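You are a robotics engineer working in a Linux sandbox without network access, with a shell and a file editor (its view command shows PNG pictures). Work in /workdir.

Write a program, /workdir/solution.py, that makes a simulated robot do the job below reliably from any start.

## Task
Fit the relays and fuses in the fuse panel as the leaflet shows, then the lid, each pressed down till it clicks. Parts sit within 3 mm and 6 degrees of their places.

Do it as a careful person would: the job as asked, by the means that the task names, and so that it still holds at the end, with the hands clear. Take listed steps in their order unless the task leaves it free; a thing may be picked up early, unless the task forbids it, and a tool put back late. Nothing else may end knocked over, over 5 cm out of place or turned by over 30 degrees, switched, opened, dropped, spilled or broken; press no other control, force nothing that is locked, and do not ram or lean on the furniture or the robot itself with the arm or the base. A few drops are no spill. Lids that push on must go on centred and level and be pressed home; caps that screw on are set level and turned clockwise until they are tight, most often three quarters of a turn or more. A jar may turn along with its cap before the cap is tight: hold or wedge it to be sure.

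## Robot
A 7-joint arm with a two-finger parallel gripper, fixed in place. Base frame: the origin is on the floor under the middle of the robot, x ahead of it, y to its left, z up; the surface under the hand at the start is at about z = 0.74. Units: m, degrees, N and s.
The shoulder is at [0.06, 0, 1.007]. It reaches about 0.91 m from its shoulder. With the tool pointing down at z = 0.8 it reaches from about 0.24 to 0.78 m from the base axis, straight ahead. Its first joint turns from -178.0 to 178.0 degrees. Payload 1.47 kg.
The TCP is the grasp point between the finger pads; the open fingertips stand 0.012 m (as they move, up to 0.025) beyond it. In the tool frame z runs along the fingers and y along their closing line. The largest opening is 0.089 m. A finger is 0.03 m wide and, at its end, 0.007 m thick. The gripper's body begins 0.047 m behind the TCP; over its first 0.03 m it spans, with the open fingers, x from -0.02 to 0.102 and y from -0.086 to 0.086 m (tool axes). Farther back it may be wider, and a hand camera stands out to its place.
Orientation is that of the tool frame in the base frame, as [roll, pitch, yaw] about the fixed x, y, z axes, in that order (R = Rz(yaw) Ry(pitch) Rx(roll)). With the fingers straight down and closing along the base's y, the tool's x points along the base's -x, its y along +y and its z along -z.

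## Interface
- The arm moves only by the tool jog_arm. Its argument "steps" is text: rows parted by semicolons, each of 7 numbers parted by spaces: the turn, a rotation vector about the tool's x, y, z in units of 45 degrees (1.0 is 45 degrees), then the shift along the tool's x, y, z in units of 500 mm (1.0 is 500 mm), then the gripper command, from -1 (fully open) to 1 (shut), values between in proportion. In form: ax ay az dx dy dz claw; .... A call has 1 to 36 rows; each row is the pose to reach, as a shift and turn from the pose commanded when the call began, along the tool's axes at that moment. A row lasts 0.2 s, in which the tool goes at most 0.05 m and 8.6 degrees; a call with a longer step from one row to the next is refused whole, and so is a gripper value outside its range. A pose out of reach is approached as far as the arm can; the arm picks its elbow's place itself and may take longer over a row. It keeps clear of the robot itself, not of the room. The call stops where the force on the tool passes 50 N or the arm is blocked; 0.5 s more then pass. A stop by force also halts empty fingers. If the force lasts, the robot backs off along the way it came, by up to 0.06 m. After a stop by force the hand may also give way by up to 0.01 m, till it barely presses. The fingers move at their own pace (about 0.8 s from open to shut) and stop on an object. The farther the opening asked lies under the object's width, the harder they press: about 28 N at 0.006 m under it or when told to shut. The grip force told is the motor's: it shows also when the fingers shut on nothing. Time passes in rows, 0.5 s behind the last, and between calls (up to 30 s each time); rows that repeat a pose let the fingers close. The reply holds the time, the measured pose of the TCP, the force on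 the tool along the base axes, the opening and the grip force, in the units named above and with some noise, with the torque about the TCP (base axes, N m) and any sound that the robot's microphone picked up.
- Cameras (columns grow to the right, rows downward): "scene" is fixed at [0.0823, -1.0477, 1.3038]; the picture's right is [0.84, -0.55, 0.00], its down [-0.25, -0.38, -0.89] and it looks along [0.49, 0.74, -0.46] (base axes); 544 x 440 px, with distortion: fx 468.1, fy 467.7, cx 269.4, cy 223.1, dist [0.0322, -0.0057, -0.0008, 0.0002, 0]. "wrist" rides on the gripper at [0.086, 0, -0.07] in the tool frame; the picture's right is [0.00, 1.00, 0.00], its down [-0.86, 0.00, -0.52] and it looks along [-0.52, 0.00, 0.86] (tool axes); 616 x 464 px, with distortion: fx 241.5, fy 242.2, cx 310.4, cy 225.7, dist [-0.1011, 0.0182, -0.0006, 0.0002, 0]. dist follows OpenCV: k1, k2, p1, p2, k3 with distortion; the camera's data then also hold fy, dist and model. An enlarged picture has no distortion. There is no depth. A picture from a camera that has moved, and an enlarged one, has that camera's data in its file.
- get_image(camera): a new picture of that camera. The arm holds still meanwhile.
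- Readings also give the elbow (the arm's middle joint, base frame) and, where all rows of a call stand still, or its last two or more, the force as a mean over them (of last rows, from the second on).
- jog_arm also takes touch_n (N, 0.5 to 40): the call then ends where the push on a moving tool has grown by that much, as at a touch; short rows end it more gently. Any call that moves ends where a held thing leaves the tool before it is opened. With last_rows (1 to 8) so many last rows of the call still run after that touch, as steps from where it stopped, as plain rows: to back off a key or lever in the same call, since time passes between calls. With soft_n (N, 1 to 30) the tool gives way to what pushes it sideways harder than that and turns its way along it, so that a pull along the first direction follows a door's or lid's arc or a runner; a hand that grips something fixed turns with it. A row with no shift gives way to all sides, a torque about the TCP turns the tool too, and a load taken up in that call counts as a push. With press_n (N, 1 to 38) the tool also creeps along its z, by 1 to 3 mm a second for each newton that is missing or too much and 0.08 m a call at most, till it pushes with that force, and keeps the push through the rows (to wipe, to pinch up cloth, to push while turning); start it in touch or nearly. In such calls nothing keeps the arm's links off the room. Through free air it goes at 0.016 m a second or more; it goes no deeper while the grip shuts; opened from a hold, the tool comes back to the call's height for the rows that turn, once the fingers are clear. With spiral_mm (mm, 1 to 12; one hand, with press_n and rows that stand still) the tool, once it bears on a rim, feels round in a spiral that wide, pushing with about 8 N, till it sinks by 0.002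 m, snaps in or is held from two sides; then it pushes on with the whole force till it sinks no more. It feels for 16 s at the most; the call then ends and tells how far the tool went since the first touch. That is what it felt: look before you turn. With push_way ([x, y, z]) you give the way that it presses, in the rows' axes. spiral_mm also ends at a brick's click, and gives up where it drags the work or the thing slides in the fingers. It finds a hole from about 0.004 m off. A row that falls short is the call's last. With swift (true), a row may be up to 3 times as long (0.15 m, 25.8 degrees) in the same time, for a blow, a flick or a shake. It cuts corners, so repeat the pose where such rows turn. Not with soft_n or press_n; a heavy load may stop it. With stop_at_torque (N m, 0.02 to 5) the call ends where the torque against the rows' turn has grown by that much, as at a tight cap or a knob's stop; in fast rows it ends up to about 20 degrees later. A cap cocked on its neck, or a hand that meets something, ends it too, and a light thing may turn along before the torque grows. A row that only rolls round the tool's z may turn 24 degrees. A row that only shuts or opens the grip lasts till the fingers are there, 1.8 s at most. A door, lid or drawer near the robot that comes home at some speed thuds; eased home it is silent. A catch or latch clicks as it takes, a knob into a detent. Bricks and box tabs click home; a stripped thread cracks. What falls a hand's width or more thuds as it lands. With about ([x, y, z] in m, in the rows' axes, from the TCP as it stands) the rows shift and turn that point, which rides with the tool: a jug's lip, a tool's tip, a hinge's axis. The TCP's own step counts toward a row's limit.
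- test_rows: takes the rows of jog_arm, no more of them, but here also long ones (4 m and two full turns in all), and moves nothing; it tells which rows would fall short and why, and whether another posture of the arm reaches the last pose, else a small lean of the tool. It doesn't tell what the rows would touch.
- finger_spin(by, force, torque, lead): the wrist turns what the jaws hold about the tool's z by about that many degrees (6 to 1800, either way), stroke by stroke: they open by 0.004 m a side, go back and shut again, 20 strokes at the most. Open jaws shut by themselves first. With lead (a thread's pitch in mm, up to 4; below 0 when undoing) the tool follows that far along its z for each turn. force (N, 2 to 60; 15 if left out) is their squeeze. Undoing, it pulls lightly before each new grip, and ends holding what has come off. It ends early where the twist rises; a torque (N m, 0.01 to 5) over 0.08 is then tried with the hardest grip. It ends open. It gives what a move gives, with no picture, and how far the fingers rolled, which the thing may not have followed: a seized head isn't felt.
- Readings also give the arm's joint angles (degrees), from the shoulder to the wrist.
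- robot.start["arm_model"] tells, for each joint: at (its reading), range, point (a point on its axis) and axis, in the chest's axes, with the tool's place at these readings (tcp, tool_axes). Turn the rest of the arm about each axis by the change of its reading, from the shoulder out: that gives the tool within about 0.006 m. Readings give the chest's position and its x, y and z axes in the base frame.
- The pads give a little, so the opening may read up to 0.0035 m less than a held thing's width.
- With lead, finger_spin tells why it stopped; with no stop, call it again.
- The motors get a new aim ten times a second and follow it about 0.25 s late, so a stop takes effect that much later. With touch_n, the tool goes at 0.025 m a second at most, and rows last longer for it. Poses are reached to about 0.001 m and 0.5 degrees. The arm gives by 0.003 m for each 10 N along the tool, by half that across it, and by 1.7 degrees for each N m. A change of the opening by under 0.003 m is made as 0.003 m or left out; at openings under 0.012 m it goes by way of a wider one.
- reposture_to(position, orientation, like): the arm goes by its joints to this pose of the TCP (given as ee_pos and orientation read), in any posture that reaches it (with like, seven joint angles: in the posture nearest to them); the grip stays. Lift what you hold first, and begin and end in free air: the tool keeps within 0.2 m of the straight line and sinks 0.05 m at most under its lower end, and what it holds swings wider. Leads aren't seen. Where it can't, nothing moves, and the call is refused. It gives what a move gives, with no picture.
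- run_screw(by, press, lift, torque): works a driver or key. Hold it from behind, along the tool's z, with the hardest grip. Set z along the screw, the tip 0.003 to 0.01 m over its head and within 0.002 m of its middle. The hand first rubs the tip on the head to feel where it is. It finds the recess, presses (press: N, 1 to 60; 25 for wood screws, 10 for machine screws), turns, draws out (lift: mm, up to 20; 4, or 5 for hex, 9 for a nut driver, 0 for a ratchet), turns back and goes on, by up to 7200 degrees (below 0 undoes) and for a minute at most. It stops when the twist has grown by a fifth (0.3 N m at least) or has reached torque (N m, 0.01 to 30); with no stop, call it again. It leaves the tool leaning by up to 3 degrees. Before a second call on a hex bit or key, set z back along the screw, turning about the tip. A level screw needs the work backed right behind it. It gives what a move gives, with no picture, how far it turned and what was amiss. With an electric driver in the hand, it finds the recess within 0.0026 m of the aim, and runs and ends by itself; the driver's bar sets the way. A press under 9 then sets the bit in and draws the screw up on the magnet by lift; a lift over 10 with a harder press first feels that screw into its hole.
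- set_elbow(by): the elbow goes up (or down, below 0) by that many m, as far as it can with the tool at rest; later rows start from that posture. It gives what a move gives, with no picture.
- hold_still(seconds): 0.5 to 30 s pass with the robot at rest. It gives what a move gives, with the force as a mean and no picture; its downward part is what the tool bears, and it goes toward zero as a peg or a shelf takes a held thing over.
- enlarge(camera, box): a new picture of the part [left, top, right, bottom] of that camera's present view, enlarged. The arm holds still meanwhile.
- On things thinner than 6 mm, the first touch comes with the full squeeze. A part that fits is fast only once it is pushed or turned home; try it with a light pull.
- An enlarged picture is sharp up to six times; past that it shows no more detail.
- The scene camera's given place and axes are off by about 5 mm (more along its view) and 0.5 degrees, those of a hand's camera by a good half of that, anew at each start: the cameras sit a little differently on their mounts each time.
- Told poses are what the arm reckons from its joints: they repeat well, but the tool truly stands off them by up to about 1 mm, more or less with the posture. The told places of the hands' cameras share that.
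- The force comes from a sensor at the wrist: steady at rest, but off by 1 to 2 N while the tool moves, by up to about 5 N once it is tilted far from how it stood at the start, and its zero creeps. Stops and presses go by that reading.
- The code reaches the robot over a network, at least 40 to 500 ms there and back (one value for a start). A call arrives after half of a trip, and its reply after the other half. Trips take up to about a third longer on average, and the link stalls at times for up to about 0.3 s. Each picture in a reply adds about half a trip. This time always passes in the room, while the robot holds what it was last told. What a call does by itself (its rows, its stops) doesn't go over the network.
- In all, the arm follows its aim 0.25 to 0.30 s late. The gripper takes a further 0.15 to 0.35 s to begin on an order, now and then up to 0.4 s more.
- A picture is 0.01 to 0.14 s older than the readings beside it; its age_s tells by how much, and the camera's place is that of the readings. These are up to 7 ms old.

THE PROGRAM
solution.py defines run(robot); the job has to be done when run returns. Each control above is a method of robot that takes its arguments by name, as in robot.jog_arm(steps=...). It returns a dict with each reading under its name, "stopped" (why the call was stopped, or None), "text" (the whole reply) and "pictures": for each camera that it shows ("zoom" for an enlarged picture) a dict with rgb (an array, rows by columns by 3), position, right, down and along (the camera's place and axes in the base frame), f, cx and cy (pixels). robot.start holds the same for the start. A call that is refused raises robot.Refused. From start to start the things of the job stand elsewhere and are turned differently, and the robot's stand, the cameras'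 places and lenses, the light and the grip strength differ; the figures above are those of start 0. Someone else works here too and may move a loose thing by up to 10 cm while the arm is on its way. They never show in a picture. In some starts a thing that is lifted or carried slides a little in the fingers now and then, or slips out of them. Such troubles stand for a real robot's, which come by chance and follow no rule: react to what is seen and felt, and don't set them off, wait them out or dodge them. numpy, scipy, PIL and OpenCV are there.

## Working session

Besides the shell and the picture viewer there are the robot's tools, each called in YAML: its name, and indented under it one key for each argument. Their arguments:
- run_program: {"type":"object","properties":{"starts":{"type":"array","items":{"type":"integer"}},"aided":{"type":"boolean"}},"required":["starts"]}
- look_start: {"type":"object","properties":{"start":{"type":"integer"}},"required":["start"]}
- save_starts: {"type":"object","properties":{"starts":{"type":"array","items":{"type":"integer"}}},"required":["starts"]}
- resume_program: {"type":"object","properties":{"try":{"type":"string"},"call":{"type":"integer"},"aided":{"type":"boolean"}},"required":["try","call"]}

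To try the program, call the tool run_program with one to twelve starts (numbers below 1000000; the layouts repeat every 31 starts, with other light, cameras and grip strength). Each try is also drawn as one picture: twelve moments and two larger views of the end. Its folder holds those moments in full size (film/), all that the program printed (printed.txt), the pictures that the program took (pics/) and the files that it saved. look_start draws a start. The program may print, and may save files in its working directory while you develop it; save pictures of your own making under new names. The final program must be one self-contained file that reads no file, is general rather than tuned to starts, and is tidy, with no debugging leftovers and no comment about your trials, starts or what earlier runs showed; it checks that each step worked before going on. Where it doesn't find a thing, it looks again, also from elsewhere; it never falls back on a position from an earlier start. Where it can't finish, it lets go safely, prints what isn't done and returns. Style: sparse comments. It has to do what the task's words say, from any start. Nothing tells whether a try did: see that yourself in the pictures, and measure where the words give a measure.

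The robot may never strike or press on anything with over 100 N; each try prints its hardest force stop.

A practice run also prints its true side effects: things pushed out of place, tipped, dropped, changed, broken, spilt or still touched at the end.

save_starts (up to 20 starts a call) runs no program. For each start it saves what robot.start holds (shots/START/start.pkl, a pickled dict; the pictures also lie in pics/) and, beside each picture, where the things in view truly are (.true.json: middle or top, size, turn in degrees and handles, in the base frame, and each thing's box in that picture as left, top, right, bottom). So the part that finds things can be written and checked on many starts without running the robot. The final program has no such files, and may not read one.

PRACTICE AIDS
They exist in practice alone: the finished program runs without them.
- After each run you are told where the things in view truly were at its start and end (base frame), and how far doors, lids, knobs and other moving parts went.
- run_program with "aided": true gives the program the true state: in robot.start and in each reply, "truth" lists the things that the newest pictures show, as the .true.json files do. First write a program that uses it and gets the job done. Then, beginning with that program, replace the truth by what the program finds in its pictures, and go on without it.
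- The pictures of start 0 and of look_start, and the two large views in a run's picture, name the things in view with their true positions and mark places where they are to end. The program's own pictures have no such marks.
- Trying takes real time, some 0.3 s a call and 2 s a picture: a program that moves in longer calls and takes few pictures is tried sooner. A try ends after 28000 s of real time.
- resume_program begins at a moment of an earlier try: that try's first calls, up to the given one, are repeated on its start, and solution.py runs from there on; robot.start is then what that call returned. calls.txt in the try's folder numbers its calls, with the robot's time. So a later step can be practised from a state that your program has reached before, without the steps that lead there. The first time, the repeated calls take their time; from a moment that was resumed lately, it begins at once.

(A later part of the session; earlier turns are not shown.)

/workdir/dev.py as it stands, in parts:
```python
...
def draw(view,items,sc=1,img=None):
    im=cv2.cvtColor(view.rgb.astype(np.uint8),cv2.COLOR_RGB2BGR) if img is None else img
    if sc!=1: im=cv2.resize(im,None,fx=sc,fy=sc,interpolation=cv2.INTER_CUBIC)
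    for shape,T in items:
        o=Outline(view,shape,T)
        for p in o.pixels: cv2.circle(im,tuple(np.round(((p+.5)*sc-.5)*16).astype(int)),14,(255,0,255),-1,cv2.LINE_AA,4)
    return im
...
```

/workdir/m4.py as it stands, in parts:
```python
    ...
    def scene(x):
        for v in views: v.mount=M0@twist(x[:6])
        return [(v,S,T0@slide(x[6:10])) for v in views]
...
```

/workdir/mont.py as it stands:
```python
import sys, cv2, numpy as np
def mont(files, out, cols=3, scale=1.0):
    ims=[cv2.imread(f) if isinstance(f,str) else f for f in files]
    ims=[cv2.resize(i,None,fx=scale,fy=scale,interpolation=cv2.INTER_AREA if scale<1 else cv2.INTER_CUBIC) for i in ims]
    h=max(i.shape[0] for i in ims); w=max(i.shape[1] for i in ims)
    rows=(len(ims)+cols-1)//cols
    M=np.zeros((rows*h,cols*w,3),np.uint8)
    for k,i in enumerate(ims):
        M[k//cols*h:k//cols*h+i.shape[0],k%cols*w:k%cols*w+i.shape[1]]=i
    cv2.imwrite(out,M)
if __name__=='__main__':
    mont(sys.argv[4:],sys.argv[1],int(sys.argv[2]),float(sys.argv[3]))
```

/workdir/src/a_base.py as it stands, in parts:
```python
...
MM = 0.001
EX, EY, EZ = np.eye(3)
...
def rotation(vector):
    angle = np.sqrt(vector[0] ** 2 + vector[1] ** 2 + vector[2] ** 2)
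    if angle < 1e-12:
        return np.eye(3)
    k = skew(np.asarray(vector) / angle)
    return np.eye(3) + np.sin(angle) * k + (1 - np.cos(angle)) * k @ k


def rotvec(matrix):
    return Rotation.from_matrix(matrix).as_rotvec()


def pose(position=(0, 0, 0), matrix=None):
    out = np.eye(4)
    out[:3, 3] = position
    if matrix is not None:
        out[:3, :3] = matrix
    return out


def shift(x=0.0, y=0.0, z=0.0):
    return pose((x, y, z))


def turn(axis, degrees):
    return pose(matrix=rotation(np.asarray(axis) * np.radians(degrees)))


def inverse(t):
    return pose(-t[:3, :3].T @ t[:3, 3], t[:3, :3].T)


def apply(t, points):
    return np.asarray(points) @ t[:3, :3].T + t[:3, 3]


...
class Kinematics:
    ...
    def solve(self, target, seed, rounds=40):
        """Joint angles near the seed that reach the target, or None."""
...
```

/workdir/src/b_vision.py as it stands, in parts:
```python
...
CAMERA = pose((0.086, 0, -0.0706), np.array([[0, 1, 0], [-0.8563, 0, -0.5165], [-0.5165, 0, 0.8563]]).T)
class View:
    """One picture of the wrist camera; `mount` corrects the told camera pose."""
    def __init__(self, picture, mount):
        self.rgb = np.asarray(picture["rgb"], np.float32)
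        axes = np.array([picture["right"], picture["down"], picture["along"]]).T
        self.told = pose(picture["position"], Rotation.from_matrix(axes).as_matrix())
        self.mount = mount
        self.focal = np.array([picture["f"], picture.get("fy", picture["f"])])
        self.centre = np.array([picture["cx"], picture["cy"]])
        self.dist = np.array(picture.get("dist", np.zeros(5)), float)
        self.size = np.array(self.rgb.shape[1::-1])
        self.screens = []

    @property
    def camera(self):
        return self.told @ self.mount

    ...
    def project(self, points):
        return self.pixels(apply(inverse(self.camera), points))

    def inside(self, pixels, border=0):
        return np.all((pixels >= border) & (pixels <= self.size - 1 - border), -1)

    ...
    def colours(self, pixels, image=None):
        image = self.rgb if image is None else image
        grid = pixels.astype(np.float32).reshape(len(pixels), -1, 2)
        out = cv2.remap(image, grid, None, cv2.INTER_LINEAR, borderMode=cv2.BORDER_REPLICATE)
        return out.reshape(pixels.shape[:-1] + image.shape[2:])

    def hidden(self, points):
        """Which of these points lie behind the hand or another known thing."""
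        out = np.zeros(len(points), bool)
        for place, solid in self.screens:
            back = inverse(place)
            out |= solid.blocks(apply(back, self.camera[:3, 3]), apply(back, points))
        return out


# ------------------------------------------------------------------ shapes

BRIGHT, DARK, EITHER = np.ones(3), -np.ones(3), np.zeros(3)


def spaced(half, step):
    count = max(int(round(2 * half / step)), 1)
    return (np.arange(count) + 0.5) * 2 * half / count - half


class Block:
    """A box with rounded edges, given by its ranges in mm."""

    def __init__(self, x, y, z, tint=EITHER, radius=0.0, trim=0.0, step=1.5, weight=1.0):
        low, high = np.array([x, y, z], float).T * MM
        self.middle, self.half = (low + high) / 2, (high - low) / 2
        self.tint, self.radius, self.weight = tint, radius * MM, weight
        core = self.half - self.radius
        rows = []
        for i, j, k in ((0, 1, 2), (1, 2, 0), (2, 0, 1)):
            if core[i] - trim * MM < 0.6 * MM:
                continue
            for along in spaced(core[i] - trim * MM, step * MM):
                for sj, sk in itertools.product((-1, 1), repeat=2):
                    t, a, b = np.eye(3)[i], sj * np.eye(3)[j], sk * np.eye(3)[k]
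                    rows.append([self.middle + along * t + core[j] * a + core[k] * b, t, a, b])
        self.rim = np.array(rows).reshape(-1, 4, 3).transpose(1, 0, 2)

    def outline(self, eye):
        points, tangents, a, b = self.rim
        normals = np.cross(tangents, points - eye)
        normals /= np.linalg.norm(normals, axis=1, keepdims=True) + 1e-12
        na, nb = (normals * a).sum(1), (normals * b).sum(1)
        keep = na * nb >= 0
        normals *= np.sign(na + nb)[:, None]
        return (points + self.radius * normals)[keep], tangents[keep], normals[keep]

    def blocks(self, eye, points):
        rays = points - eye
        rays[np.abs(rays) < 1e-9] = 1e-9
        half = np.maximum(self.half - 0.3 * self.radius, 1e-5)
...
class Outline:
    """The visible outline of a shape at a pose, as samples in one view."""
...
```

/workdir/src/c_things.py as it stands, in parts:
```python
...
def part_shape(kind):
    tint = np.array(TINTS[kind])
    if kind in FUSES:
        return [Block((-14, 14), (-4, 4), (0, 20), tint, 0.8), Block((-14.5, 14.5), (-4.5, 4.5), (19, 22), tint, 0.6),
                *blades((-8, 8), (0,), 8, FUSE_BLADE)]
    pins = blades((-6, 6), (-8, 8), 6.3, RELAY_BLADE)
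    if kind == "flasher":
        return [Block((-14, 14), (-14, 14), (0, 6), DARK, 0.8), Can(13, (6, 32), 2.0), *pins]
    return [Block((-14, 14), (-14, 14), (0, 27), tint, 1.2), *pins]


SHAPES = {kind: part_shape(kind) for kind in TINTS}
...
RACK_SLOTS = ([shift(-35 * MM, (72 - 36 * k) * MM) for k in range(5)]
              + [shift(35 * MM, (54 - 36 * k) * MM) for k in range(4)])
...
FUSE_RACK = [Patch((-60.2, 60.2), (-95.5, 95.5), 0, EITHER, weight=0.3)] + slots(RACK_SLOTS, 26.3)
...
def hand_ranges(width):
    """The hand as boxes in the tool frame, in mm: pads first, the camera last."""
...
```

View /workdir/start0/pics/000_scene.png

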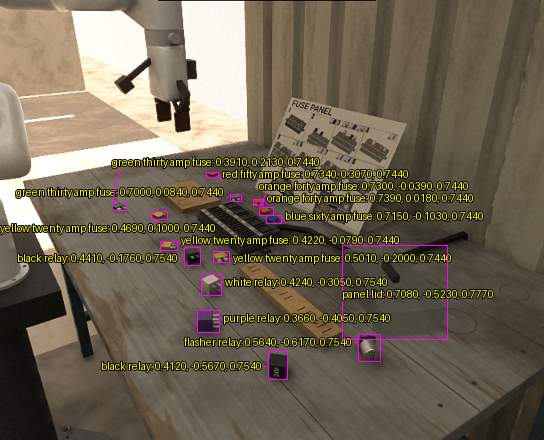

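View /workdir/start0/pics/000_wrist.png

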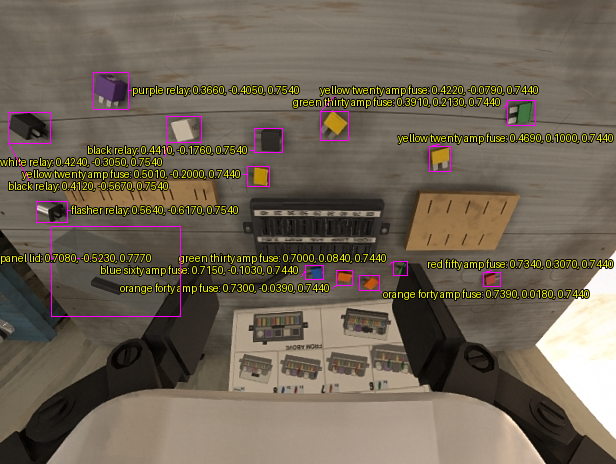

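```bash
cd /workdir; sed -n '/^def run/,$p' solution.py; ls runs/009_start0; cat runs/009_start0/log.txt | cut -c1-200; cat runs/009_start0/calls.txt | cut -c1-100 | tail -40
```

```text
def run(robot):
    a=Arm(robot); a.mount=M0; S=SHAPES['yellow']
    a.grip(.045)
    part=pose((0.4225,-0.079,0.7445))@turn(EZ,-36+270)@turn(EX,90)@shift(0,0,-.0047)
    corner=part[:3,3]+part[:3,2]*0.025; corner[2]=0.7405
    G=tool_down(corner,144,-23)@shift(-.015,0,-.024)
    jump(a,shift(z=.06)@G); a.move(shift(z=.006)@G); a.feel((0,0,-.01)); a.rise(.0012); a.grip(.02); say(a,'grip')
    H=inverse(a.tool)@part; a.rise(.1)
    slot=RACK_SLOTS[0]
    flip=[f for f in (np.eye(4),turn(EZ,180)) if (RACK@slot@f@inverse(H))[1,2]>0][0]
    T=RACK@slot@flip@inverse(H)
    jump(a,shift(z=.08)@T); a.move(shift(z=.019)@T); rack=RACK
    for k in range(2):
        v=a.zoom((a.tool@H)[:3,3]-[0,.012,0],.045); H,tool=inhand(a,v,S,H); v.screens+=[(tool@H,s) for s in S]
        rack=fixture(v,FUSE_RACK,rack); keep(f'hov{k}',v,(FUSE_RACK,rack)); v.screens=v.screens[:8];  keep(f'hovp{k}',v,(S,tool@H))
        want=rack@slot@shift(z=.016)@flip; note('off',show(inverse(want)@tool@H))
        goal=want@inverse(tool@H)@a.tool; a.move(goal); a.settle(goal); note('left',show(inverse(goal)@a.tool))
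    t=a.feel((0,0,-.012)); say(a,f'down {t}'); note('z',show(inverse(rack@slot)@a.tool@H))
    a.grip(.04); say(a,'open'); v=a.zoom((rack@slot)[:3,3],.045); keep('rel',v,(S,rack@slot))
    a.move(shift(z=.05)@a.tool@shift(z=-.02)); say(a)
    part=rack@slot
    G=tool_down(part[:3,3]+[0,0,.009+.0253],heading(part[:3,1])+180)
    jump(a,shift(z=.05)@G); v=a.zoom(part[:3,3],.04)
    f=Fit(lambda x:[(v,S,part@twist(x))],[.001,.001,.001,.03,.01,.03]); note('stand',show(twist(f.x)),f.support); part=part@twist(f.x); keep('stand',v,(S,part))
    G=tool_down(part[:3,3]+[0,0,.009+.0253],heading(part[:3,1])+180)
    a.move(G); a.settle(G); a.grip(.02); say(a,'grip'); H=inverse(a.tool)@part; a.rise(.02,.005); a.rise(.06)
    sock=FUSE_SOCKETS[1]
    flip=np.eye(4) if (a.tool@H)[0,0]>0 else turn(EZ,180)
    T=PAN@sock@flip@inverse(H); a.move(shift(z=.05)@T); a.move(shift(z=.021)@T); pan=PAN
    for k in range(2):
        v=a.zoom((a.tool@H)[:3,3],.055); H,tool=inhand(a,v,S,H); keep(f'insp{k}',v,(S,tool@H)); v.screens+=[(tool@H,s) for s in S]+[(pan,s) for s in RIMS]
        pan=fixture(v,PANEL,pan); keep(f'ins{k}',v,(PANEL,pan))
        want=pan@sock@shift(z=.017)@flip; note('off',show(inverse(want)@tool@H))
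        goal=want@inverse(tool@H)@a.tool; a.move(goal); a.settle(goal); note('left',show(inverse(goal)@a.tool))
    t=a.feel((0,0,-.02)); say(a,f'down {t}'); note('z',show(inverse(pan@sock)@a.tool@H))
    for k in range(14):
        a.move(shift(z=-.001)@a.tool,rest=2); say(a,'push'); note('z',show(inverse(pan@sock)@a.tool@H))
        if a.force[2]>36: break
    a.grip(.036); say(a,'open'); a.rise(.05); v=a.zoom((pan@sock)[:3,3],.05); keep('done',v,(S,pan@sock))
    f=Fit(lambda x:[(v,S,pan@sock@twist(x))],[.0005,.0005,.003,.03,.01,.01]); note('seat',show(twist(f.x)),f.support)
calls.txt
done.pkl
done.png
film
film.png
hov0.pkl
hov0.png
hov1.pkl
hov1.png
hovp0.pkl
hovp0.png
hovp1.pkl
hovp1.png
ins0.pkl
ins0.png
ins1.pkl
ins1.png
insp0.pkl
insp0.png
insp1.pkl
insp1.png
log.txt
pics
printed.txt
rel.pkl
rel.png
solution.py
stand.pkl
stand.png
grip [409.2 -70.  769.4] F [0.1 0.  0.4] w 0.0289 []
inhand [-2.24 -0.31  1.42 -0.05  1.25  0.06] 0.45 108 err [0.54 0.1  0.6  8.   4.9  7.23]
fix [0. 0. 0. 0. 0. 0.] 0.0 0
off [ 1.72 -1.52  0.26 -1.44  0.05 -0.1 ]
left [ 0.41 -0.18 -0.57  0.07 -0.16  0.36]
inhand [-0.89 -0.    0.96 -0.03 -0.17 -0.01] 0.46 108 err [0.53 0.11 0.59 8.04 4.82 7.31]
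fix [0. 0. 0. 0. 0. 0.] 0.0 0
off [ 0.5  -0.49 -0.64  0.27 -0.35 -0.13]
left [-0.23 -0.2   0.01 -0.45 -0.27 -0.  ]
down True [550.6 214.3 792.8] F [ 0.3 -0.5  1. ] w 0.0289 ['stopped in row 5: the force on the tool changed by as much as was asked; the commanded pos']
z [  1.52  -0.9   10.71  -0.44   0.5  179.73]
open [550.5 214.4 792.8] F [ 0.2 -0.3  0.6] w 0.0394 []
 [550.6 195.3 850.8] F [ 0.2 -0.1  0.4] w 0.0394 []
stand [-0.28 -0.02  0.02 -0.04  0.02  0.  ] 0.016310243742261234
grip [549.7 240.7 791.2] F [-0.1  0.2  0. ] w 0.0197 []
inhand [-0.04 -0.73 -0.16  0.07 -5.08  0.01] 0.26 76 err [1.01 0.25 1.22 9.31 9.15 8.81]
fix [ 0.13 -0.22  0.26  0.    0.   -0.01] 0.97 35
off [ 0.09  0.87  3.74  5.15  0.07 -0.04]
left [-0.16  0.47  0.49  0.17 -0.26 -0.36]
inhand [ 1.39  0.13  1.43 -0.09 -3.89  0.11] 0.22 66 err [1.25 0.84 1.55 9.43 8.9  8.88]
fix [-0.02 -0.12  0.15  0.    0.   -0.03] 0.98 274
off [-0.49 -0.76 -1.66  4.07 -0.08  0.33]
left [ 0.46 -0.22 -0.28 -0.03 -0.27 -0.31]
down False [580.1 -31.  807.9] F [0.  0.3 0. ] w 0.0197 []
z [ 0.82 -0.4  -3.44  0.23  0.03  0.22]
push [580.3 -31.  806.9] F [ 0.1  0.1 -0.1] w 0.0197 []
z [ 1.02 -0.4  -4.44  0.23  0.03  0.22]
push [580.5 -31.  806.7] F [0.  0.1 1.4] w 0.0197 []
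z [ 1.22 -0.34 -4.65  0.33  0.03  0.22]
push [580.7 -31.1 806.7] F [-0.6 -0.   4.1] w 0.0201 []
z [ 1.42 -0.44 -4.65  0.33  0.03  0.22]
push [580.7 -31.1 806.7] F [-0.8 -0.   4.3] w 0.0201 []
z [ 1.42 -0.44 -4.65  0.33  0.03  0.22]
push [580.8 -31.1 806.6] F [-1.7 -0.   6.2] w 0.0201 []
z [ 1.46 -0.38 -4.76  0.43  0.13  0.2 ]
push [580.8 -31.  806.6] F [-2.8 -0.   8.2] w 0.0204 []
z [ 1.47 -0.28 -4.76  0.43  0.13  0.3 ]
push [580.8 -30.8 806.7] F [-2.9  0.9  9.8] w 0.0204 []
z [ 1.47 -0.32 -4.63  0.03  0.13  0.3 ]
push [580.9 -30.8 806.6] F [-3.5  1.  11.5] w 0.0204 []
z [ 1.58 -0.26 -4.74  0.13  0.13  0.4 ]
push [581.  -30.8 806.6] F [-4.5  1.  13.5] w 0.0204 []
z [ 1.68 -0.26 -4.74  0.13  0.13  0.4 ]
push [580.9 -30.8 806.6] F [-3.8  0.3 14.7] w 0.0204 []
z [ 1.63 -0.26 -4.74  0.13  0.03  0.32]
push [581.  -30.8 806.6] F [-4.5  0.2 16.5] w 0.0204 []
z [ 1.73 -0.26 -4.74  0.13  0.03  0.32]
push [581.1 -30.9 806.6] F [-6.2  0.2 19.8] w 0.0207 []
z [ 1.77 -0.3  -4.74  0.23  0.13  0.3 ]
push [581.1 -30.9 806.6] F [-6.6  0.1 20.3] w 0.0207 []
z [ 1.77 -0.3  -4.74  0.23  0.13  0.3 ]
push [581.2 -30.9 806.6] F [-7.5  0.1 22.2] w 0.0207 []
z [ 1.88 -0.3  -4.74  0.23  0.13  0.4 ]
open [581.5 -31.4 806.3] F [-0.   0.3  0.3] w 0.0357 []
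seat [ 0.01 -0.01  1.52 -2.71 -0.    0.01] 0.15133556038266852
21 30.7 s jog_arm
22 30.8 s enlarge
23 32.3 s jog_arm
24 38.2 s reposture_to
25 38.3 s enlarge
26 39.5 s jog_arm
27 40.6 s jog_arm
28 41.8 s jog_arm
29 43.6 s jog_arm
30 45.1 s jog_arm
31 47.9 s jog_arm
32 48.9 s jog_arm
33 49.0 s enlarge
34 50.2 s jog_arm
35 51.2 s jog_arm
36 52.2 s jog_arm
37 53.3 s jog_arm
38 53.4 s enlarge
39 54.5 s jog_arm
40 55.6 s jog_arm
41 56.6 s jog_arm
42 57.6 s jog_arm
43 60.5 s jog_arm
44 61.7 s jog_arm
45 62.9 s jog_arm
46 64.2 s jog_arm
47 65.4 s jog_arm
48 66.7 s jog_arm
49 67.9 s jog_arm
50 69.1 s jog_arm
51 70.3 s jog_arm
52 71.6 s jog_arm
53 72.8 s jog_arm
54 74.0 s jog_arm
55 75.2 s jog_arm
56 76.5 s jog_arm
57 77.7 s jog_arm
58 79.6 s jog_arm
59 80.8 s jog_arm
60 80.9 s enlarge
```

```bash
cd /workdir; cat > t2.py <<'E'
from dev import *
def load(f):
    d,Ts=pickle.load(open(f,'rb')); v=View.__new__(View); v.__dict__.update(d); return v,Ts
v,Ts=load('runs/009_start0/hovp1.pkl')
im=cv2.cvtColor(v.rgb.astype(np.uint8),cv2.COLOR_RGB2BGR)
print(im.shape,v.focal)
a=cv2.imread('runs/009_start0/hovp1.png')
g=np.clip((im/255.)**0.6*255,0,255).astype(np.uint8)
cv2.imwrite('v/a.png',np.hstack([g,a]))
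E
python3 t2.py
```

```text
(462, 616, 3) [672.1 672.1]
```

View /workdir/v/a.png

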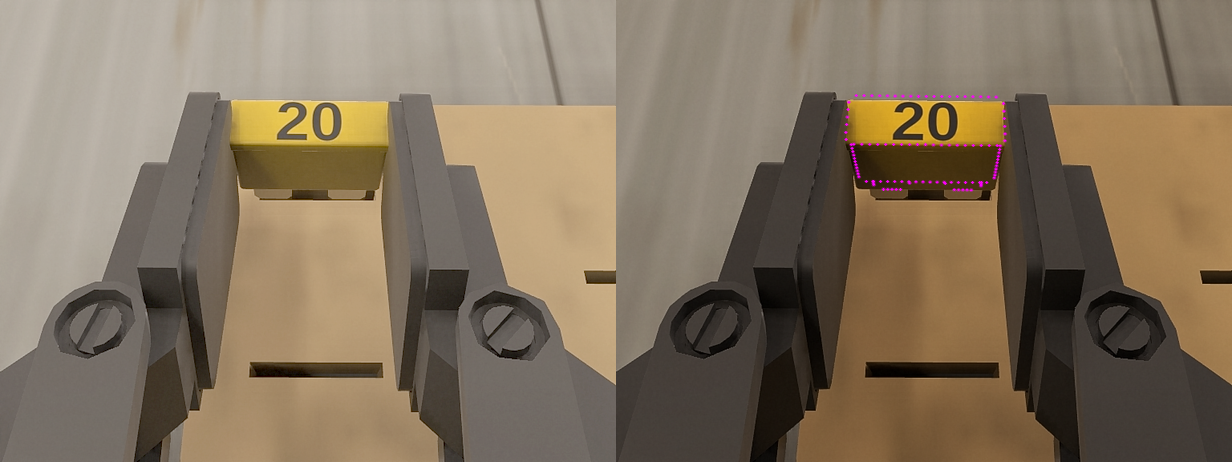

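```bash
cd /workdir; cat >> dev.py <<'E'
def load(f):
    d,Ts=pickle.load(open(f,'rb')); v=View.__new__(View); v.__dict__.update(d); return v,Ts
np.set_printoptions(precision=2,suppress=True,linewidth=200)
def show(D): return np.r_[D[:3,3]*1e3,np.degrees(rotvec(D[:3,:3]))]
def bgr(v,gamma=1): return cv2.cvtColor(np.clip((v.rgb/255.)**gamma*255,0,255).astype(np.uint8),cv2.COLOR_RGB2BGR)
def wire(v,im,T,ranges,col=(0,255,0)):
    c=np.array(list(itertools.product(*ranges)))*MM; p=v.project(apply(T,c))
    for i in range(8):
        for j in range(i):
            if bin(i^j).count('1')==1: cv2.line(im,tuple(np.round(p[i]).astype(int)),tuple(np.round(p[j]).astype(int)),col,1,cv2.LINE_AA)
E
cat > t2.py <<'E'
from dev import *
v,Ts=load('runs/009_start0/hov1.pkl')
im=bgr(v,.6)
tool=v.told@inverse(CAMERA)
for r in hand_ranges(.0304)[:8]: wire(v,im,tool,r)
o=Outline(v,FUSE_RACK,Ts[0]); print(len(o.points))
for p in o.pixels: cv2.circle(im,tuple(np.round(p).astype(int)),1,(255,0,255),-1)
v2,_=load('runs/009_start0/ins1.pkl'); im2=bgr(v2,.6); tool=v2.told@inverse(CAMERA)
for r in hand_ranges(.0212)[:8]: wire(v2,im2,tool,r)
cv2.imwrite('v/a.png',np.hstack([im[:460],im2[:460]]))
E
python3 t2.py
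```

```text
0
```

View /workdir/v/a.png

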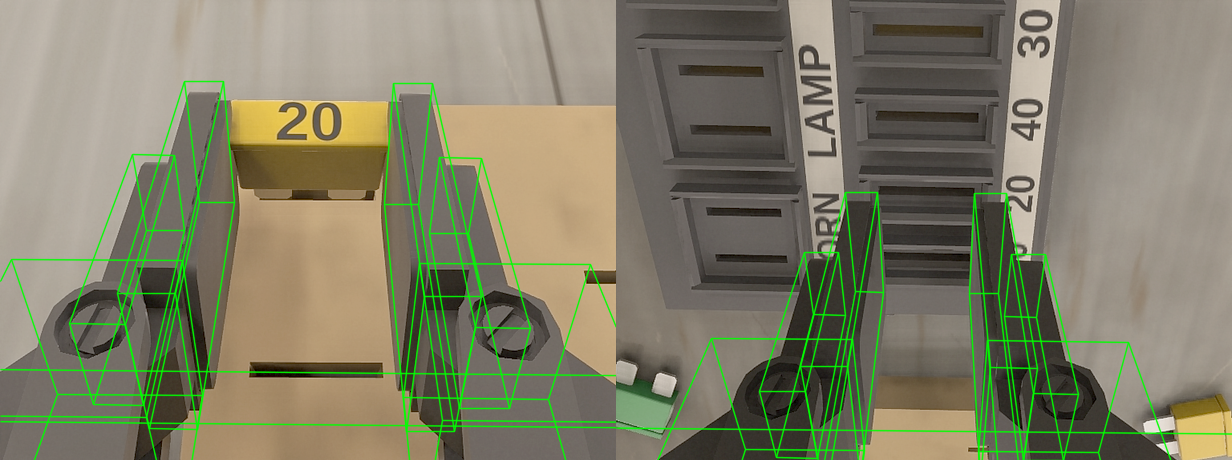

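```bash
cd /workdir; python3 - <<'E'
s=open('src/b_vision.py').read()
head=s[:s.index('# ------------------------------------------------------------------ shapes')]
head=head.replace('''        self.screens = []

''','''        self.screens = []
        self.cache = {}

''').replace('''    def hidden(self, points):''','''    def slopes(self, blur):
        """Colour gradients along the columns and the rows, per `blur` pixels."""
        blur = max(round(2 * blur) / 2, 0.5)
        if blur not in self.cache:
            soft = cv2.GaussianBlur(self.rgb, (0, 0), blur)
            gain = np.hypot(blur, 1.0) / 8
            self.cache[blur] = [cv2.Sobel(soft, cv2.CV_32F, *order, scale=gain) for order in ((1, 0), (0, 1))]
        return self.cache[blur]

    def hidden(self, points):''')
body='''# ------------------------------------------------------------------ shapes

BRIGHT, DARK, EITHER = np.ones(3), -np.ones(3), np.zeros(3)


def spaced(half, step):
    count = max(int(round(2 * half / step)), 1)
    return (np.arange(count) + 0.5) * 2 * half / count - half


def rounded_edges(eye, points, tangents, a, b, radius):
    """Where edges between the faces a and b show: points, tangents, outward ways, and which are creases."""
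    sight = eye - points
    sight /= np.linalg.norm(sight, axis=1, keepdims=True)
    normals = np.cross(tangents, sight)
    normals /= np.linalg.norm(normals, axis=1, keepdims=True) + 1e-12
    na, nb = (normals * a).sum(1), (normals * b).sum(1)
    normals *= np.sign(na + nb + 1e-12)[:, None]
    crease = np.minimum((sight * a).sum(1), (sight * b).sum(1)) > 0.2
    keep = crease | (na * nb >= 0)
    points = points + radius * np.where(crease[:, None], (a + b) / 2 ** 0.5, normals)
    return points[keep], tangents[keep], normals[keep], crease[keep]


class Block:
    """A box with rounded edges, given by its ranges in mm."""

    def __init__(self, x, y, z, tint=EITHER, radius=0.0, trim=0.0, step=1.5, weight=1.0, floor=True):
        low, high = np.array([x, y, z], float).T * MM
        self.middle, self.half = (low + high) / 2, (high - low) / 2
        self.tint, self.radius, self.weight = tint, radius * MM, weight
        core = self.half - self.radius
        rows = []
        for i, j, k in ((0, 1, 2), (1, 2, 0), (2, 0, 1)):
            if core[i] - trim * MM < 0.6 * MM:
                continue
            for along, sj, sk in itertools.product(spaced(core[i] - trim * MM, step * MM), (-1, 1), (-1, 1)):
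                t, a, b = np.eye(3)[i], sj * np.eye(3)[j], sk * np.eye(3)[k]
                if floor or a[2] + b[2] >= 0:
                    rows.append([self.middle + along * t + core[j] * a + core[k] * b, t, a, b])
        self.rim = np.array(rows).reshape(-1, 4, 3).transpose(1, 0, 2)

    def outline(self, eye):
        return rounded_edges(eye, *self.rim, self.radius)

    def blocks(self, eye, points):
        rays = points - eye
        rays[np.abs(rays) < 1e-9] = 1e-9
        half = np.maximum(self.half - 0.3 * self.radius, 1e-5)
        t1, t2 = (self.middle - half - eye) / rays, (self.middle + half - eye) / rays
        near, far = np.minimum(t1, t2).max(1), np.maximum(t1, t2).min(1)
        return (near < far) & (near < 1 - 1e-3) & (far > 0)


class Can(Block):
    """An upright cylinder with a rounded top."""

    def __init__(self, radius, z, rounding):
        super().__init__((-radius, radius), (-radius, radius), z, radius=rounding)
        self.girth = radius * MM

    def outline(self, eye):
        bearing = np.arctan2(eye[1], eye[0])
        spread = np.arccos(min(self.girth / (np.hypot(eye[0], eye[1]) + 1e-9), 1))
        heights = self.middle[2] + spaced(self.half[2] - self.radius, 1.5 * MM)
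        sides = np.repeat([bearing - spread, bearing + spread], len(heights))
        out = np.c_[np.cos(sides), np.sin(sides), 0 * sides]
        wall = (self.girth * out + np.outer(np.tile(heights, 2), EZ), np.tile(EZ, (len(out), 1)), out,
                np.zeros(len(out), bool))
        ring = np.arange(48) * np.pi / 24
        radial = np.c_[np.cos(ring), np.sin(ring), 0 * ring]
        rim = (self.girth - self.radius) * radial + (self.middle[2] + self.half[2] - self.radius) * EZ
        top = rounded_edges(eye, rim, np.cross(EZ, radial), radial, np.tile(EZ, (48, 1)), self.radius)
        return [np.concatenate(pair) for pair in zip(wall, top)]

    def blocks(self, eye, points):
        rays = points - eye
        rays[np.abs(rays) < 1e-9] = 1e-9
        a, b = (rays[:, :2] ** 2).sum(1), rays[:, :2] @ eye[:2]
        root = np.sqrt(np.maximum(b * b - a * (eye[:2] @ eye[:2] - (self.girth - 0.3 * self.radius) ** 2), 0))
        z1, z2 = [(self.middle[2] + s * (self.half[2] - 0.3 * self.radius) - eye[2]) / rays[:, 2] for s in (-1, 1)]
        near = np.maximum((-b - root) / a, np.minimum(z1, z2))
        far = np.minimum((-b + root) / a, np.maximum(z1, z2))
        return (near < far) & (near < 1 - 1e-3) & (far > 0)


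class Patch:
    """A level rectangle that is brighter or darker than what surrounds it."""

    def __init__(self, x, y, z, tint, step=2.0, weight=1.0):
        low, high = np.array([x, y, (z, z)], float).T * MM
        middle, half = (low + high) / 2, (high - low) / 2
        self.tint, self.weight = tint, weight
        rows = []
        for i, sign in itertools.product((0, 1), (-1, 1)):
            t, out = np.eye(3)[i], sign * np.eye(3)[1 - i]
            for along in spaced(half[i] - 0.6 * MM, min(step * MM, half[i] / 3 + 0.4 * MM)):
                rows.append([middle + along * t + half[1 - i] * out, t, out])
        self.rim = np.array(rows).transpose(1, 0, 2)

    def outline(self, eye):
        return *self.rim, np.zeros(self.rim.shape[1], bool)

    def blocks(self, eye, points):
        return np.zeros(len(points), bool)


def edge_strength(fall, tints):
    """Size of colour steps, but nothing for those that go against the expected tint."""
    power = np.linalg.norm(fall, axis=2)
    signed = (fall * tints[:, None]).sum(2) / (np.linalg.norm(tints, axis=1)[:, None] + 1e-9)
    return power, np.where(tints.any(1)[:, None], np.clip(2.5 * signed / (power + 1e-6), 0, 1), 1)


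class Outline:
    """The visible edges of a shape at a pose, as samples in one view."""

    def __init__(self, view, shape, place):
        local = inverse(view.camera) @ place
        eye = inverse(local)[:3, 3]
        pieces = [solid.outline(eye) for solid in shape]
        points, tangents, normals, crease = (np.concatenate(v) for v in zip(*pieces))
        owner = np.repeat(np.arange(len(shape)), [len(p[0]) for p in pieces])
        seen = apply(local, points)
        pixels = view.pixels(seen)
        along = view.pixels(apply(local, points + MM * tangents)) - pixels
        outward = view.pixels(apply(local, points + MM * normals)) - pixels
        length = np.linalg.norm(along, axis=1)
        scale = view.focal[0] * MM / np.maximum(seen[:, 2], 0.01)
        keep = (seen[:, 2] > 0.03) & view.inside(pixels, 3) & (length > 0.25 * scale)
        for i, solid in enumerate(shape):
            if not isinstance(solid, Patch):
                keep &= (owner == i) | ~solid.blocks(eye, points + 0.2 * MM * normals)
        keep[keep] = ~view.hidden(apply(place, points[keep]))
        across = np.c_[along[:, 1], -along[:, 0]] / (length[:, None] + 1e-9)
        across *= np.where((across * outward).sum(1) < 0, -1, 1)[:, None]
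        self.points, self.pixels, self.across = points[keep], pixels[keep], across[keep]
        self.owner, self.scale, self.crease = owner[keep], scale[keep], crease[keep]
        self.tints = np.array([solid.tint for solid in shape])[self.owner] * ~self.crease[:, None]
        self.weights = np.array([solid.weight for solid in shape])[self.owner] * np.where(self.crease, 0.5, 1)

    def find_edges(self, view, reach):
        """Offset in pixels from each sample to the edge within `reach` mm, and that edge's strength."""
        reach = np.maximum(reach * self.scale, 1.5)[:, None]
        span = int(np.ceil(np.median(reach) * 1.3)) + 4
        steps = np.arange(-span, span + 1.0)
        side = np.c_[-self.across[:, 1], self.across[:, 0]] * np.clip(0.35 * self.scale, 0.5, 2.0)[:, None]
        line = self.pixels[:, None] + steps[:, None] * self.across[:, None]
        profile = sum(view.colours(line + k * side[:, None]) for k in (-2, -1, 0, 1, 2)) / 5
        fall = (profile[:, :-4] + 2 * profile[:, 1:-3] - 2 * profile[:, 3:-1] - profile[:, 4:]) / 6
        power, gate = edge_strength(fall, self.tints)
        left, mid, right = power[:, :-2], power[:, 1:-1], power[:, 2:]
        steps = steps[3:-3]
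        strength = (mid * gate[:, 1:-1]) * ((mid >= left) & (mid >= right))
        best = (strength / (strength + 12) * np.exp(-0.5 * (steps / reach) ** 2)).argmax(1)
        at = np.arange(len(best)), best
        bend = np.minimum(left[at] - 2 * mid[at] + right[at], -1e-6)
        return steps[best] + np.clip(0.5 * (left[at] - right[at]) / bend, -0.5, 0.5), strength[at]


def sweep(view, shape, place, ways, span, step=1.0, most=90):
    """Slides an outline up to `span` mm along two ways; gives its best score and pose."""
    line = Outline(view, shape, place)
    if len(line.points) < 12:
        return 0.0, place
    some = np.linspace(0, len(line.points) - 1, min(most, len(line.points))).astype(int)
    points, pixels, across = apply(place, line.points[some]), line.pixels[some], line.across[some]
    rates = np.stack([view.project(points + MM * np.asarray(way)) - pixels for way in ways], 1)
    ticks = np.arange(-span, span + step / 2, step)
    offsets = np.stack(np.meshgrid(ticks, ticks), -1).reshape(-1, 2)
    spots = pixels[:, None] + offsets @ rates
    columns, rows = (view.colours(spots, image) for image in view.slopes(0.6 * step * np.median(line.scale)))
    ax, ay = across.T.astype(np.float32)[:, :, None, None]
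    power, gate = edge_strength(-(columns * ax + rows * ay), line.tints[some].astype(np.float32))
    strength = np.maximum(power * gate - np.linalg.norm(columns * ay - rows * ax, axis=2), 0)
    scores = line.weights[some] @ (strength / (strength + 6)) / line.weights[some].sum()
    return scores.max(), shift(*(offsets[scores.argmax()] * MM) @ np.asarray(ways)) @ place


class Fit:
    """Fits parameters so that outlines lie on picture edges.

    `scene(x)` lists (view, shape, pose) for the parameters x, which start at zero;
    `spread` is how far each of them is believed to stray.
    """

    def __init__(self, scene, spread, reaches=(2.5, 1.5, 1.0, 0.6, 0.4), faint=3.0):
        spread = np.array(spread, float)
        self.x = np.zeros(len(spread))
        self.support, self.seen, self.error, self.shares = 0.0, 0, spread, {}
        for reach in reaches:
            marks = []
            for view, shape, place in scene(self.x):
                line = Outline(view, shape, place)
                if len(line.points) < 3:
                    marks.append(None)
                    continue
                offset, strength = line.find_edges(view, reach)
                marks.append((line, line.pixels + offset[:, None] * line.across, strength))
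            if not any(marks):
                return

            def misses(x):
                return np.concatenate([
                    ((view.project(apply(place, m[0].points)) - m[1]) * m[0].across).sum(1) / m[0].scale
                    for (view, _, place), m in zip(scene(x), marks) if m])

            found = [m for m in marks if m]
            strength = np.concatenate([m[2] for m in found])
            weights = np.concatenate([m[0].weights for m in found])
            pixel = np.concatenate([1 / m[0].scale for m in found])
            trust = strength ** 2 / (strength ** 2 + faint ** 2)
            miss = misses(self.x)
            jac = np.array([(misses(self.x + 1e-3 * s * e) - miss) / 1e-3
                            for s, e in zip(spread, np.eye(len(spread)))]).T
            noise = 0.25 + 0.5 * pixel
            step = np.zeros(len(spread))
            for _ in range(4):
                soft = np.maximum(0.4 * reach, 0.5 * pixel)
                w = weights * trust / (1 + ((miss + jac @ step) / soft) ** 2) / noise ** 2
                normal = (jac.T * w) @ jac + np.eye(len(spread))
                step = -np.linalg.solve(normal, jac.T @ (w * miss) + self.x / spread)
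            self.x = self.x + step * spread
        hits = trust * (np.abs(miss + jac @ step) < 0.25 + 0.6 * pixel)
        owner = np.concatenate([m[0].owner for m in found])
        self.shares = {i: (hits[owner == i].sum(), (owner == i).sum()) for i in np.unique(owner)}
        self.support, self.seen = (weights * hits).sum() / weights.sum(), len(hits)
        self.error = np.sqrt(np.diag(np.linalg.inv(normal))) * spread


def twist(x):
    return pose(x[:3], rotation(x[3:6]))


def slide(x):
    """A small move on a level surface: x, y, turn, z."""
    return pose((x[0], x[1], x[3]), rotation(x[2] * EZ))


def about(point, move):
    """The same move, turning about a point."""
    return pose(point) @ move @ pose(-np.asarray(point))
'''
open('src/b_vision.py','w').write(head+body)
s=open('src/c_things.py').read()
s=s.replace('''[Block((-14, 14), (-4, 4), (0, 20), tint, 0.8), Block((-14.5, 14.5), (-4.5, 4.5), (19, 22), tint, 0.6),
                *blades''','''[Block((-14, 14), (-4, 4), (0, 20), tint, 0.8),
                Block((-14.5, 14.5), (-4.5, 4.5), (19, 22), tint, 0.6, floor=False), *blades''')
open('src/c_things.py','w').write(s)
E
sed -i 's/v.__dict__.update(d); return/v.__dict__.update(d); v.cache={}; return/' dev.py
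cat > t2.py <<'E'
from dev import *
import time
S=SHAPES['yellow']; ims=[]
for n in '01':
    v,Ts=load(f'runs/009_start0/hovp{n}.pkl'); tool=v.told@inverse(CAMERA)
    v.screens=[(tool, Block(*r, step=50)) for r in hand_ranges(.0304)[:6]]
    H=inverse(tool)@Ts[0]; mid=apply(H,(0,0,.015)); t=time.time()
    c=[sweep(v,S,tool@about(mid,turn(EY,a))@H,[tool[:3,0],tool[:3,2]],8) for a in range(-20,21,4)]
    print([round(s,2) for s,_ in c],time.time()-t)
    best=[]
    for s,T in sorted(c,key=lambda c:-c[0])[:4]:
        H1=inverse(tool)@T
        f=Fit(lambda x:[(v,S,tool@about(mid,twist(x))@H1)],[.003,.001,.003,.01,.1,.01],reaches=(1.5,1,.6,.4,.4))
        H2=about(mid,twist(f.x))@H1; print(round(s,2),round(f.support,2),show(H2@shift(z=.015))[:3],show(inverse(H)@H2),f.error*1e3); best.append((f.support,H2))
    H2=max(best,key=lambda b:b[0])[1]
    _,R=load(f'runs/009_start0/hov{n}.pkl'); R=R[0]
    im=draw(v,[(S,tool@H2)],img=bgr(v,.6))
    v.screens+=[(tool@H2,s) for s in S]
    f=Fit(lambda x:[(v,FUSE_RACK,R@slide(x))],[.002,.002,.01,.001]); print('rack',show(slide(f.x)),f.support,f.seen); R=R@slide(f.x)
    print('rel',show(inverse(R@RACK_SLOTS[0])@tool@H2))
    ims.append(cv2.resize(draw(v,[(FUSE_RACK,R)],img=im)[60:400,160:460],None,fx=1.6,fy=1.6))
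cv2.imwrite('v/a.png',np.hstack(ims))
E
python3 t2.py
```

```text
[np.float64(0.34), np.float64(0.37), np.float64(0.42), np.float64(0.5), np.float64(0.53), np.float64(0.49), np.float64(0.5), np.float64(0.49), np.float64(0.56), np.float64(0.52), np.float64(0.74)] 0.04529547691345215
0.74 0.71 [ 1.3   0.14 29.19] [  0.04  -7.57  -0.94 -21.44  -0.01  -0.02] [ 0.59  0.12  0.78  8.87 11.13  8.13]
0.56 0.57 [ 0.74  0.19 27.65] [-0.04 -2.01 -1.77 -5.97  0.13 -0.07] [ 0.47  0.1   0.59  8.29 24.16  7.29]
0.53 0.73 [ 5.37  0.16 20.2 ] [ 0.    5.5   5.48  4.17  0.12 -0.02] [0.49 0.1  0.54 7.13 5.35 5.71]
0.52 0.71 [ 1.68  0.15 28.71] [  0.03  -7.31  -0.39 -21.53  -0.01  -0.03] [ 0.6   0.12  0.77  8.75 11.07  8.24]
rack [ 1.19 -0.65  0.92  0.    0.    0.06] 0.9805355667069782 77
rel [ -2.86  -3.42  20.68  -0.26   4.28 179.78]
[np.float64(0.31), np.float64(0.32), np.float64(0.36), np.float64(0.42), np.float64(0.5), np.float64(0.5), np.float64(0.48), np.float64(0.47), np.float64(0.54), np.float64(0.5), np.float64(0.72)] 0.03794717788696289
0.72 0.69 [ 1.2   0.14 29.4 ] [  0.04  -7.33   0.15 -22.    -0.02  -0.02] [ 0.61  0.13  0.81  8.91 11.12  8.2 ]
0.54 0.56 [ 0.89  0.17 27.25] [-0.01 -0.91 -0.29 -4.88  0.06 -0.04] [ 0.46  0.1   0.57  8.25 20.55  7.05]
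0.5 0.6 [ 1.26  0.15 28.31] [  0.03  -4.87   0.14 -15.94  -0.01  -0.02] [ 0.61  0.13  0.77  9.01 29.86  8.21]
0.5 0.73 [ 3.78 -0.3  22.62] [ 0.36  3.8   4.2   1.51  0.49 -0.14] [0.48 0.09 0.53 6.59 5.28 4.89]
rack [ 0.95 -0.5   0.77  0.    0.    0.11] 0.9916022767894843 72
rel [ -1.66  -2.72  18.81  -0.21   2.8  179.61]
```

View /workdir/v/a.png

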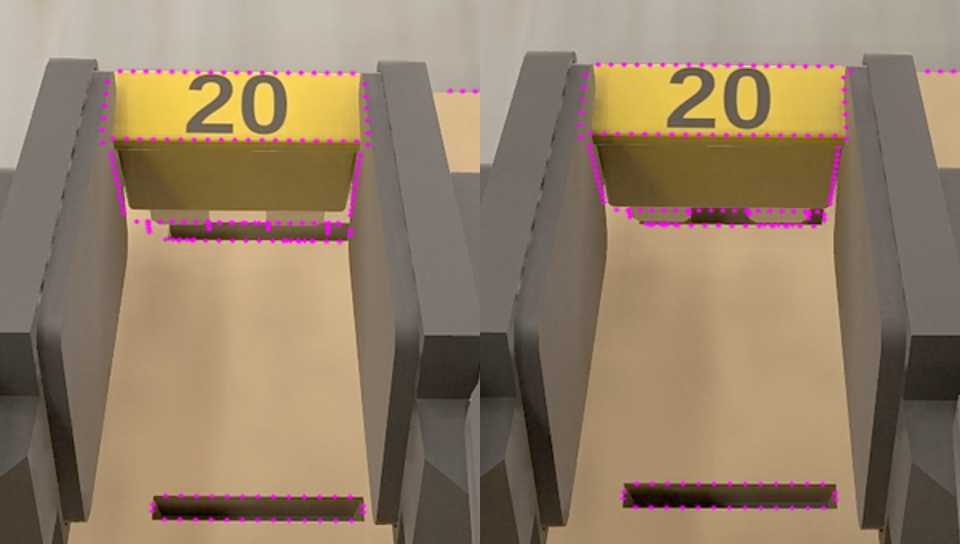

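```bash
cd /workdir; cat > t2.py <<'E'
from dev import *
S=SHAPES['yellow']; ims=[]
n='0'
v,Ts=load(f'runs/009_start0/hovp{n}.pkl'); tool=v.told@inverse(CAMERA)
v.screens=[(tool, Block(*r, step=50)) for r in hand_ranges(.0304)[:6]]
H=inverse(tool)@Ts[0]; mid=apply(H,(0,0,.015))
print('tool z',tool[:3,2],'part z',Ts[0][:3,2], 'cam',v.camera[:3,3], 'part',Ts[0][:3,3])
for a in (20,4,-4,-10):
    s,T=sweep(v,S,tool@about(mid,turn(EY,a))@H,[tool[:3,0],tool[:3,2]],8)
    H1=inverse(tool)@T
    f=Fit(lambda x:[(v,S,tool@about(mid,twist(x))@H1)],[.003,.001,.003,.01,.1,.01],reaches=(1.5,1,.6,.4,.4))
    H2=about(mid,twist(f.x))@H1; print(round(s,2),round(f.support,2),show(H2@shift(z=.015))[:3],show(inverse(H)@H2))
    ims.append(draw(v,[(S,tool@H2)],sc=2,img=bgr(v,.6))[170:440,430:810])
cv2.imwrite('v/a.png',np.vstack([np.hstack(ims[:2]),np.hstack(ims[2:])]))
E
python3 t2.py
```

```text
tool z [ 0.01  0.92 -0.39] part z [-0.   -0.03  1.  ] cam [0.55 0.18 0.9 ] part [0.55 0.24 0.77]
0.74 0.71 [ 1.3   0.14 29.19] [  0.04  -7.57  -0.94 -21.44  -0.01  -0.02]
0.5 0.52 [11.33  0.3  26.25] [-0.11 -4.51  8.4  -3.63 -0.   -0.06]
0.53 0.73 [ 5.37  0.16 20.2 ] [ 0.    5.5   5.48  4.17  0.12 -0.02]
0.45 0.59 [-0.06  0.12 27.25] [ 0.14  2.12 -2.3   7.2  -0.29  0.04]
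```

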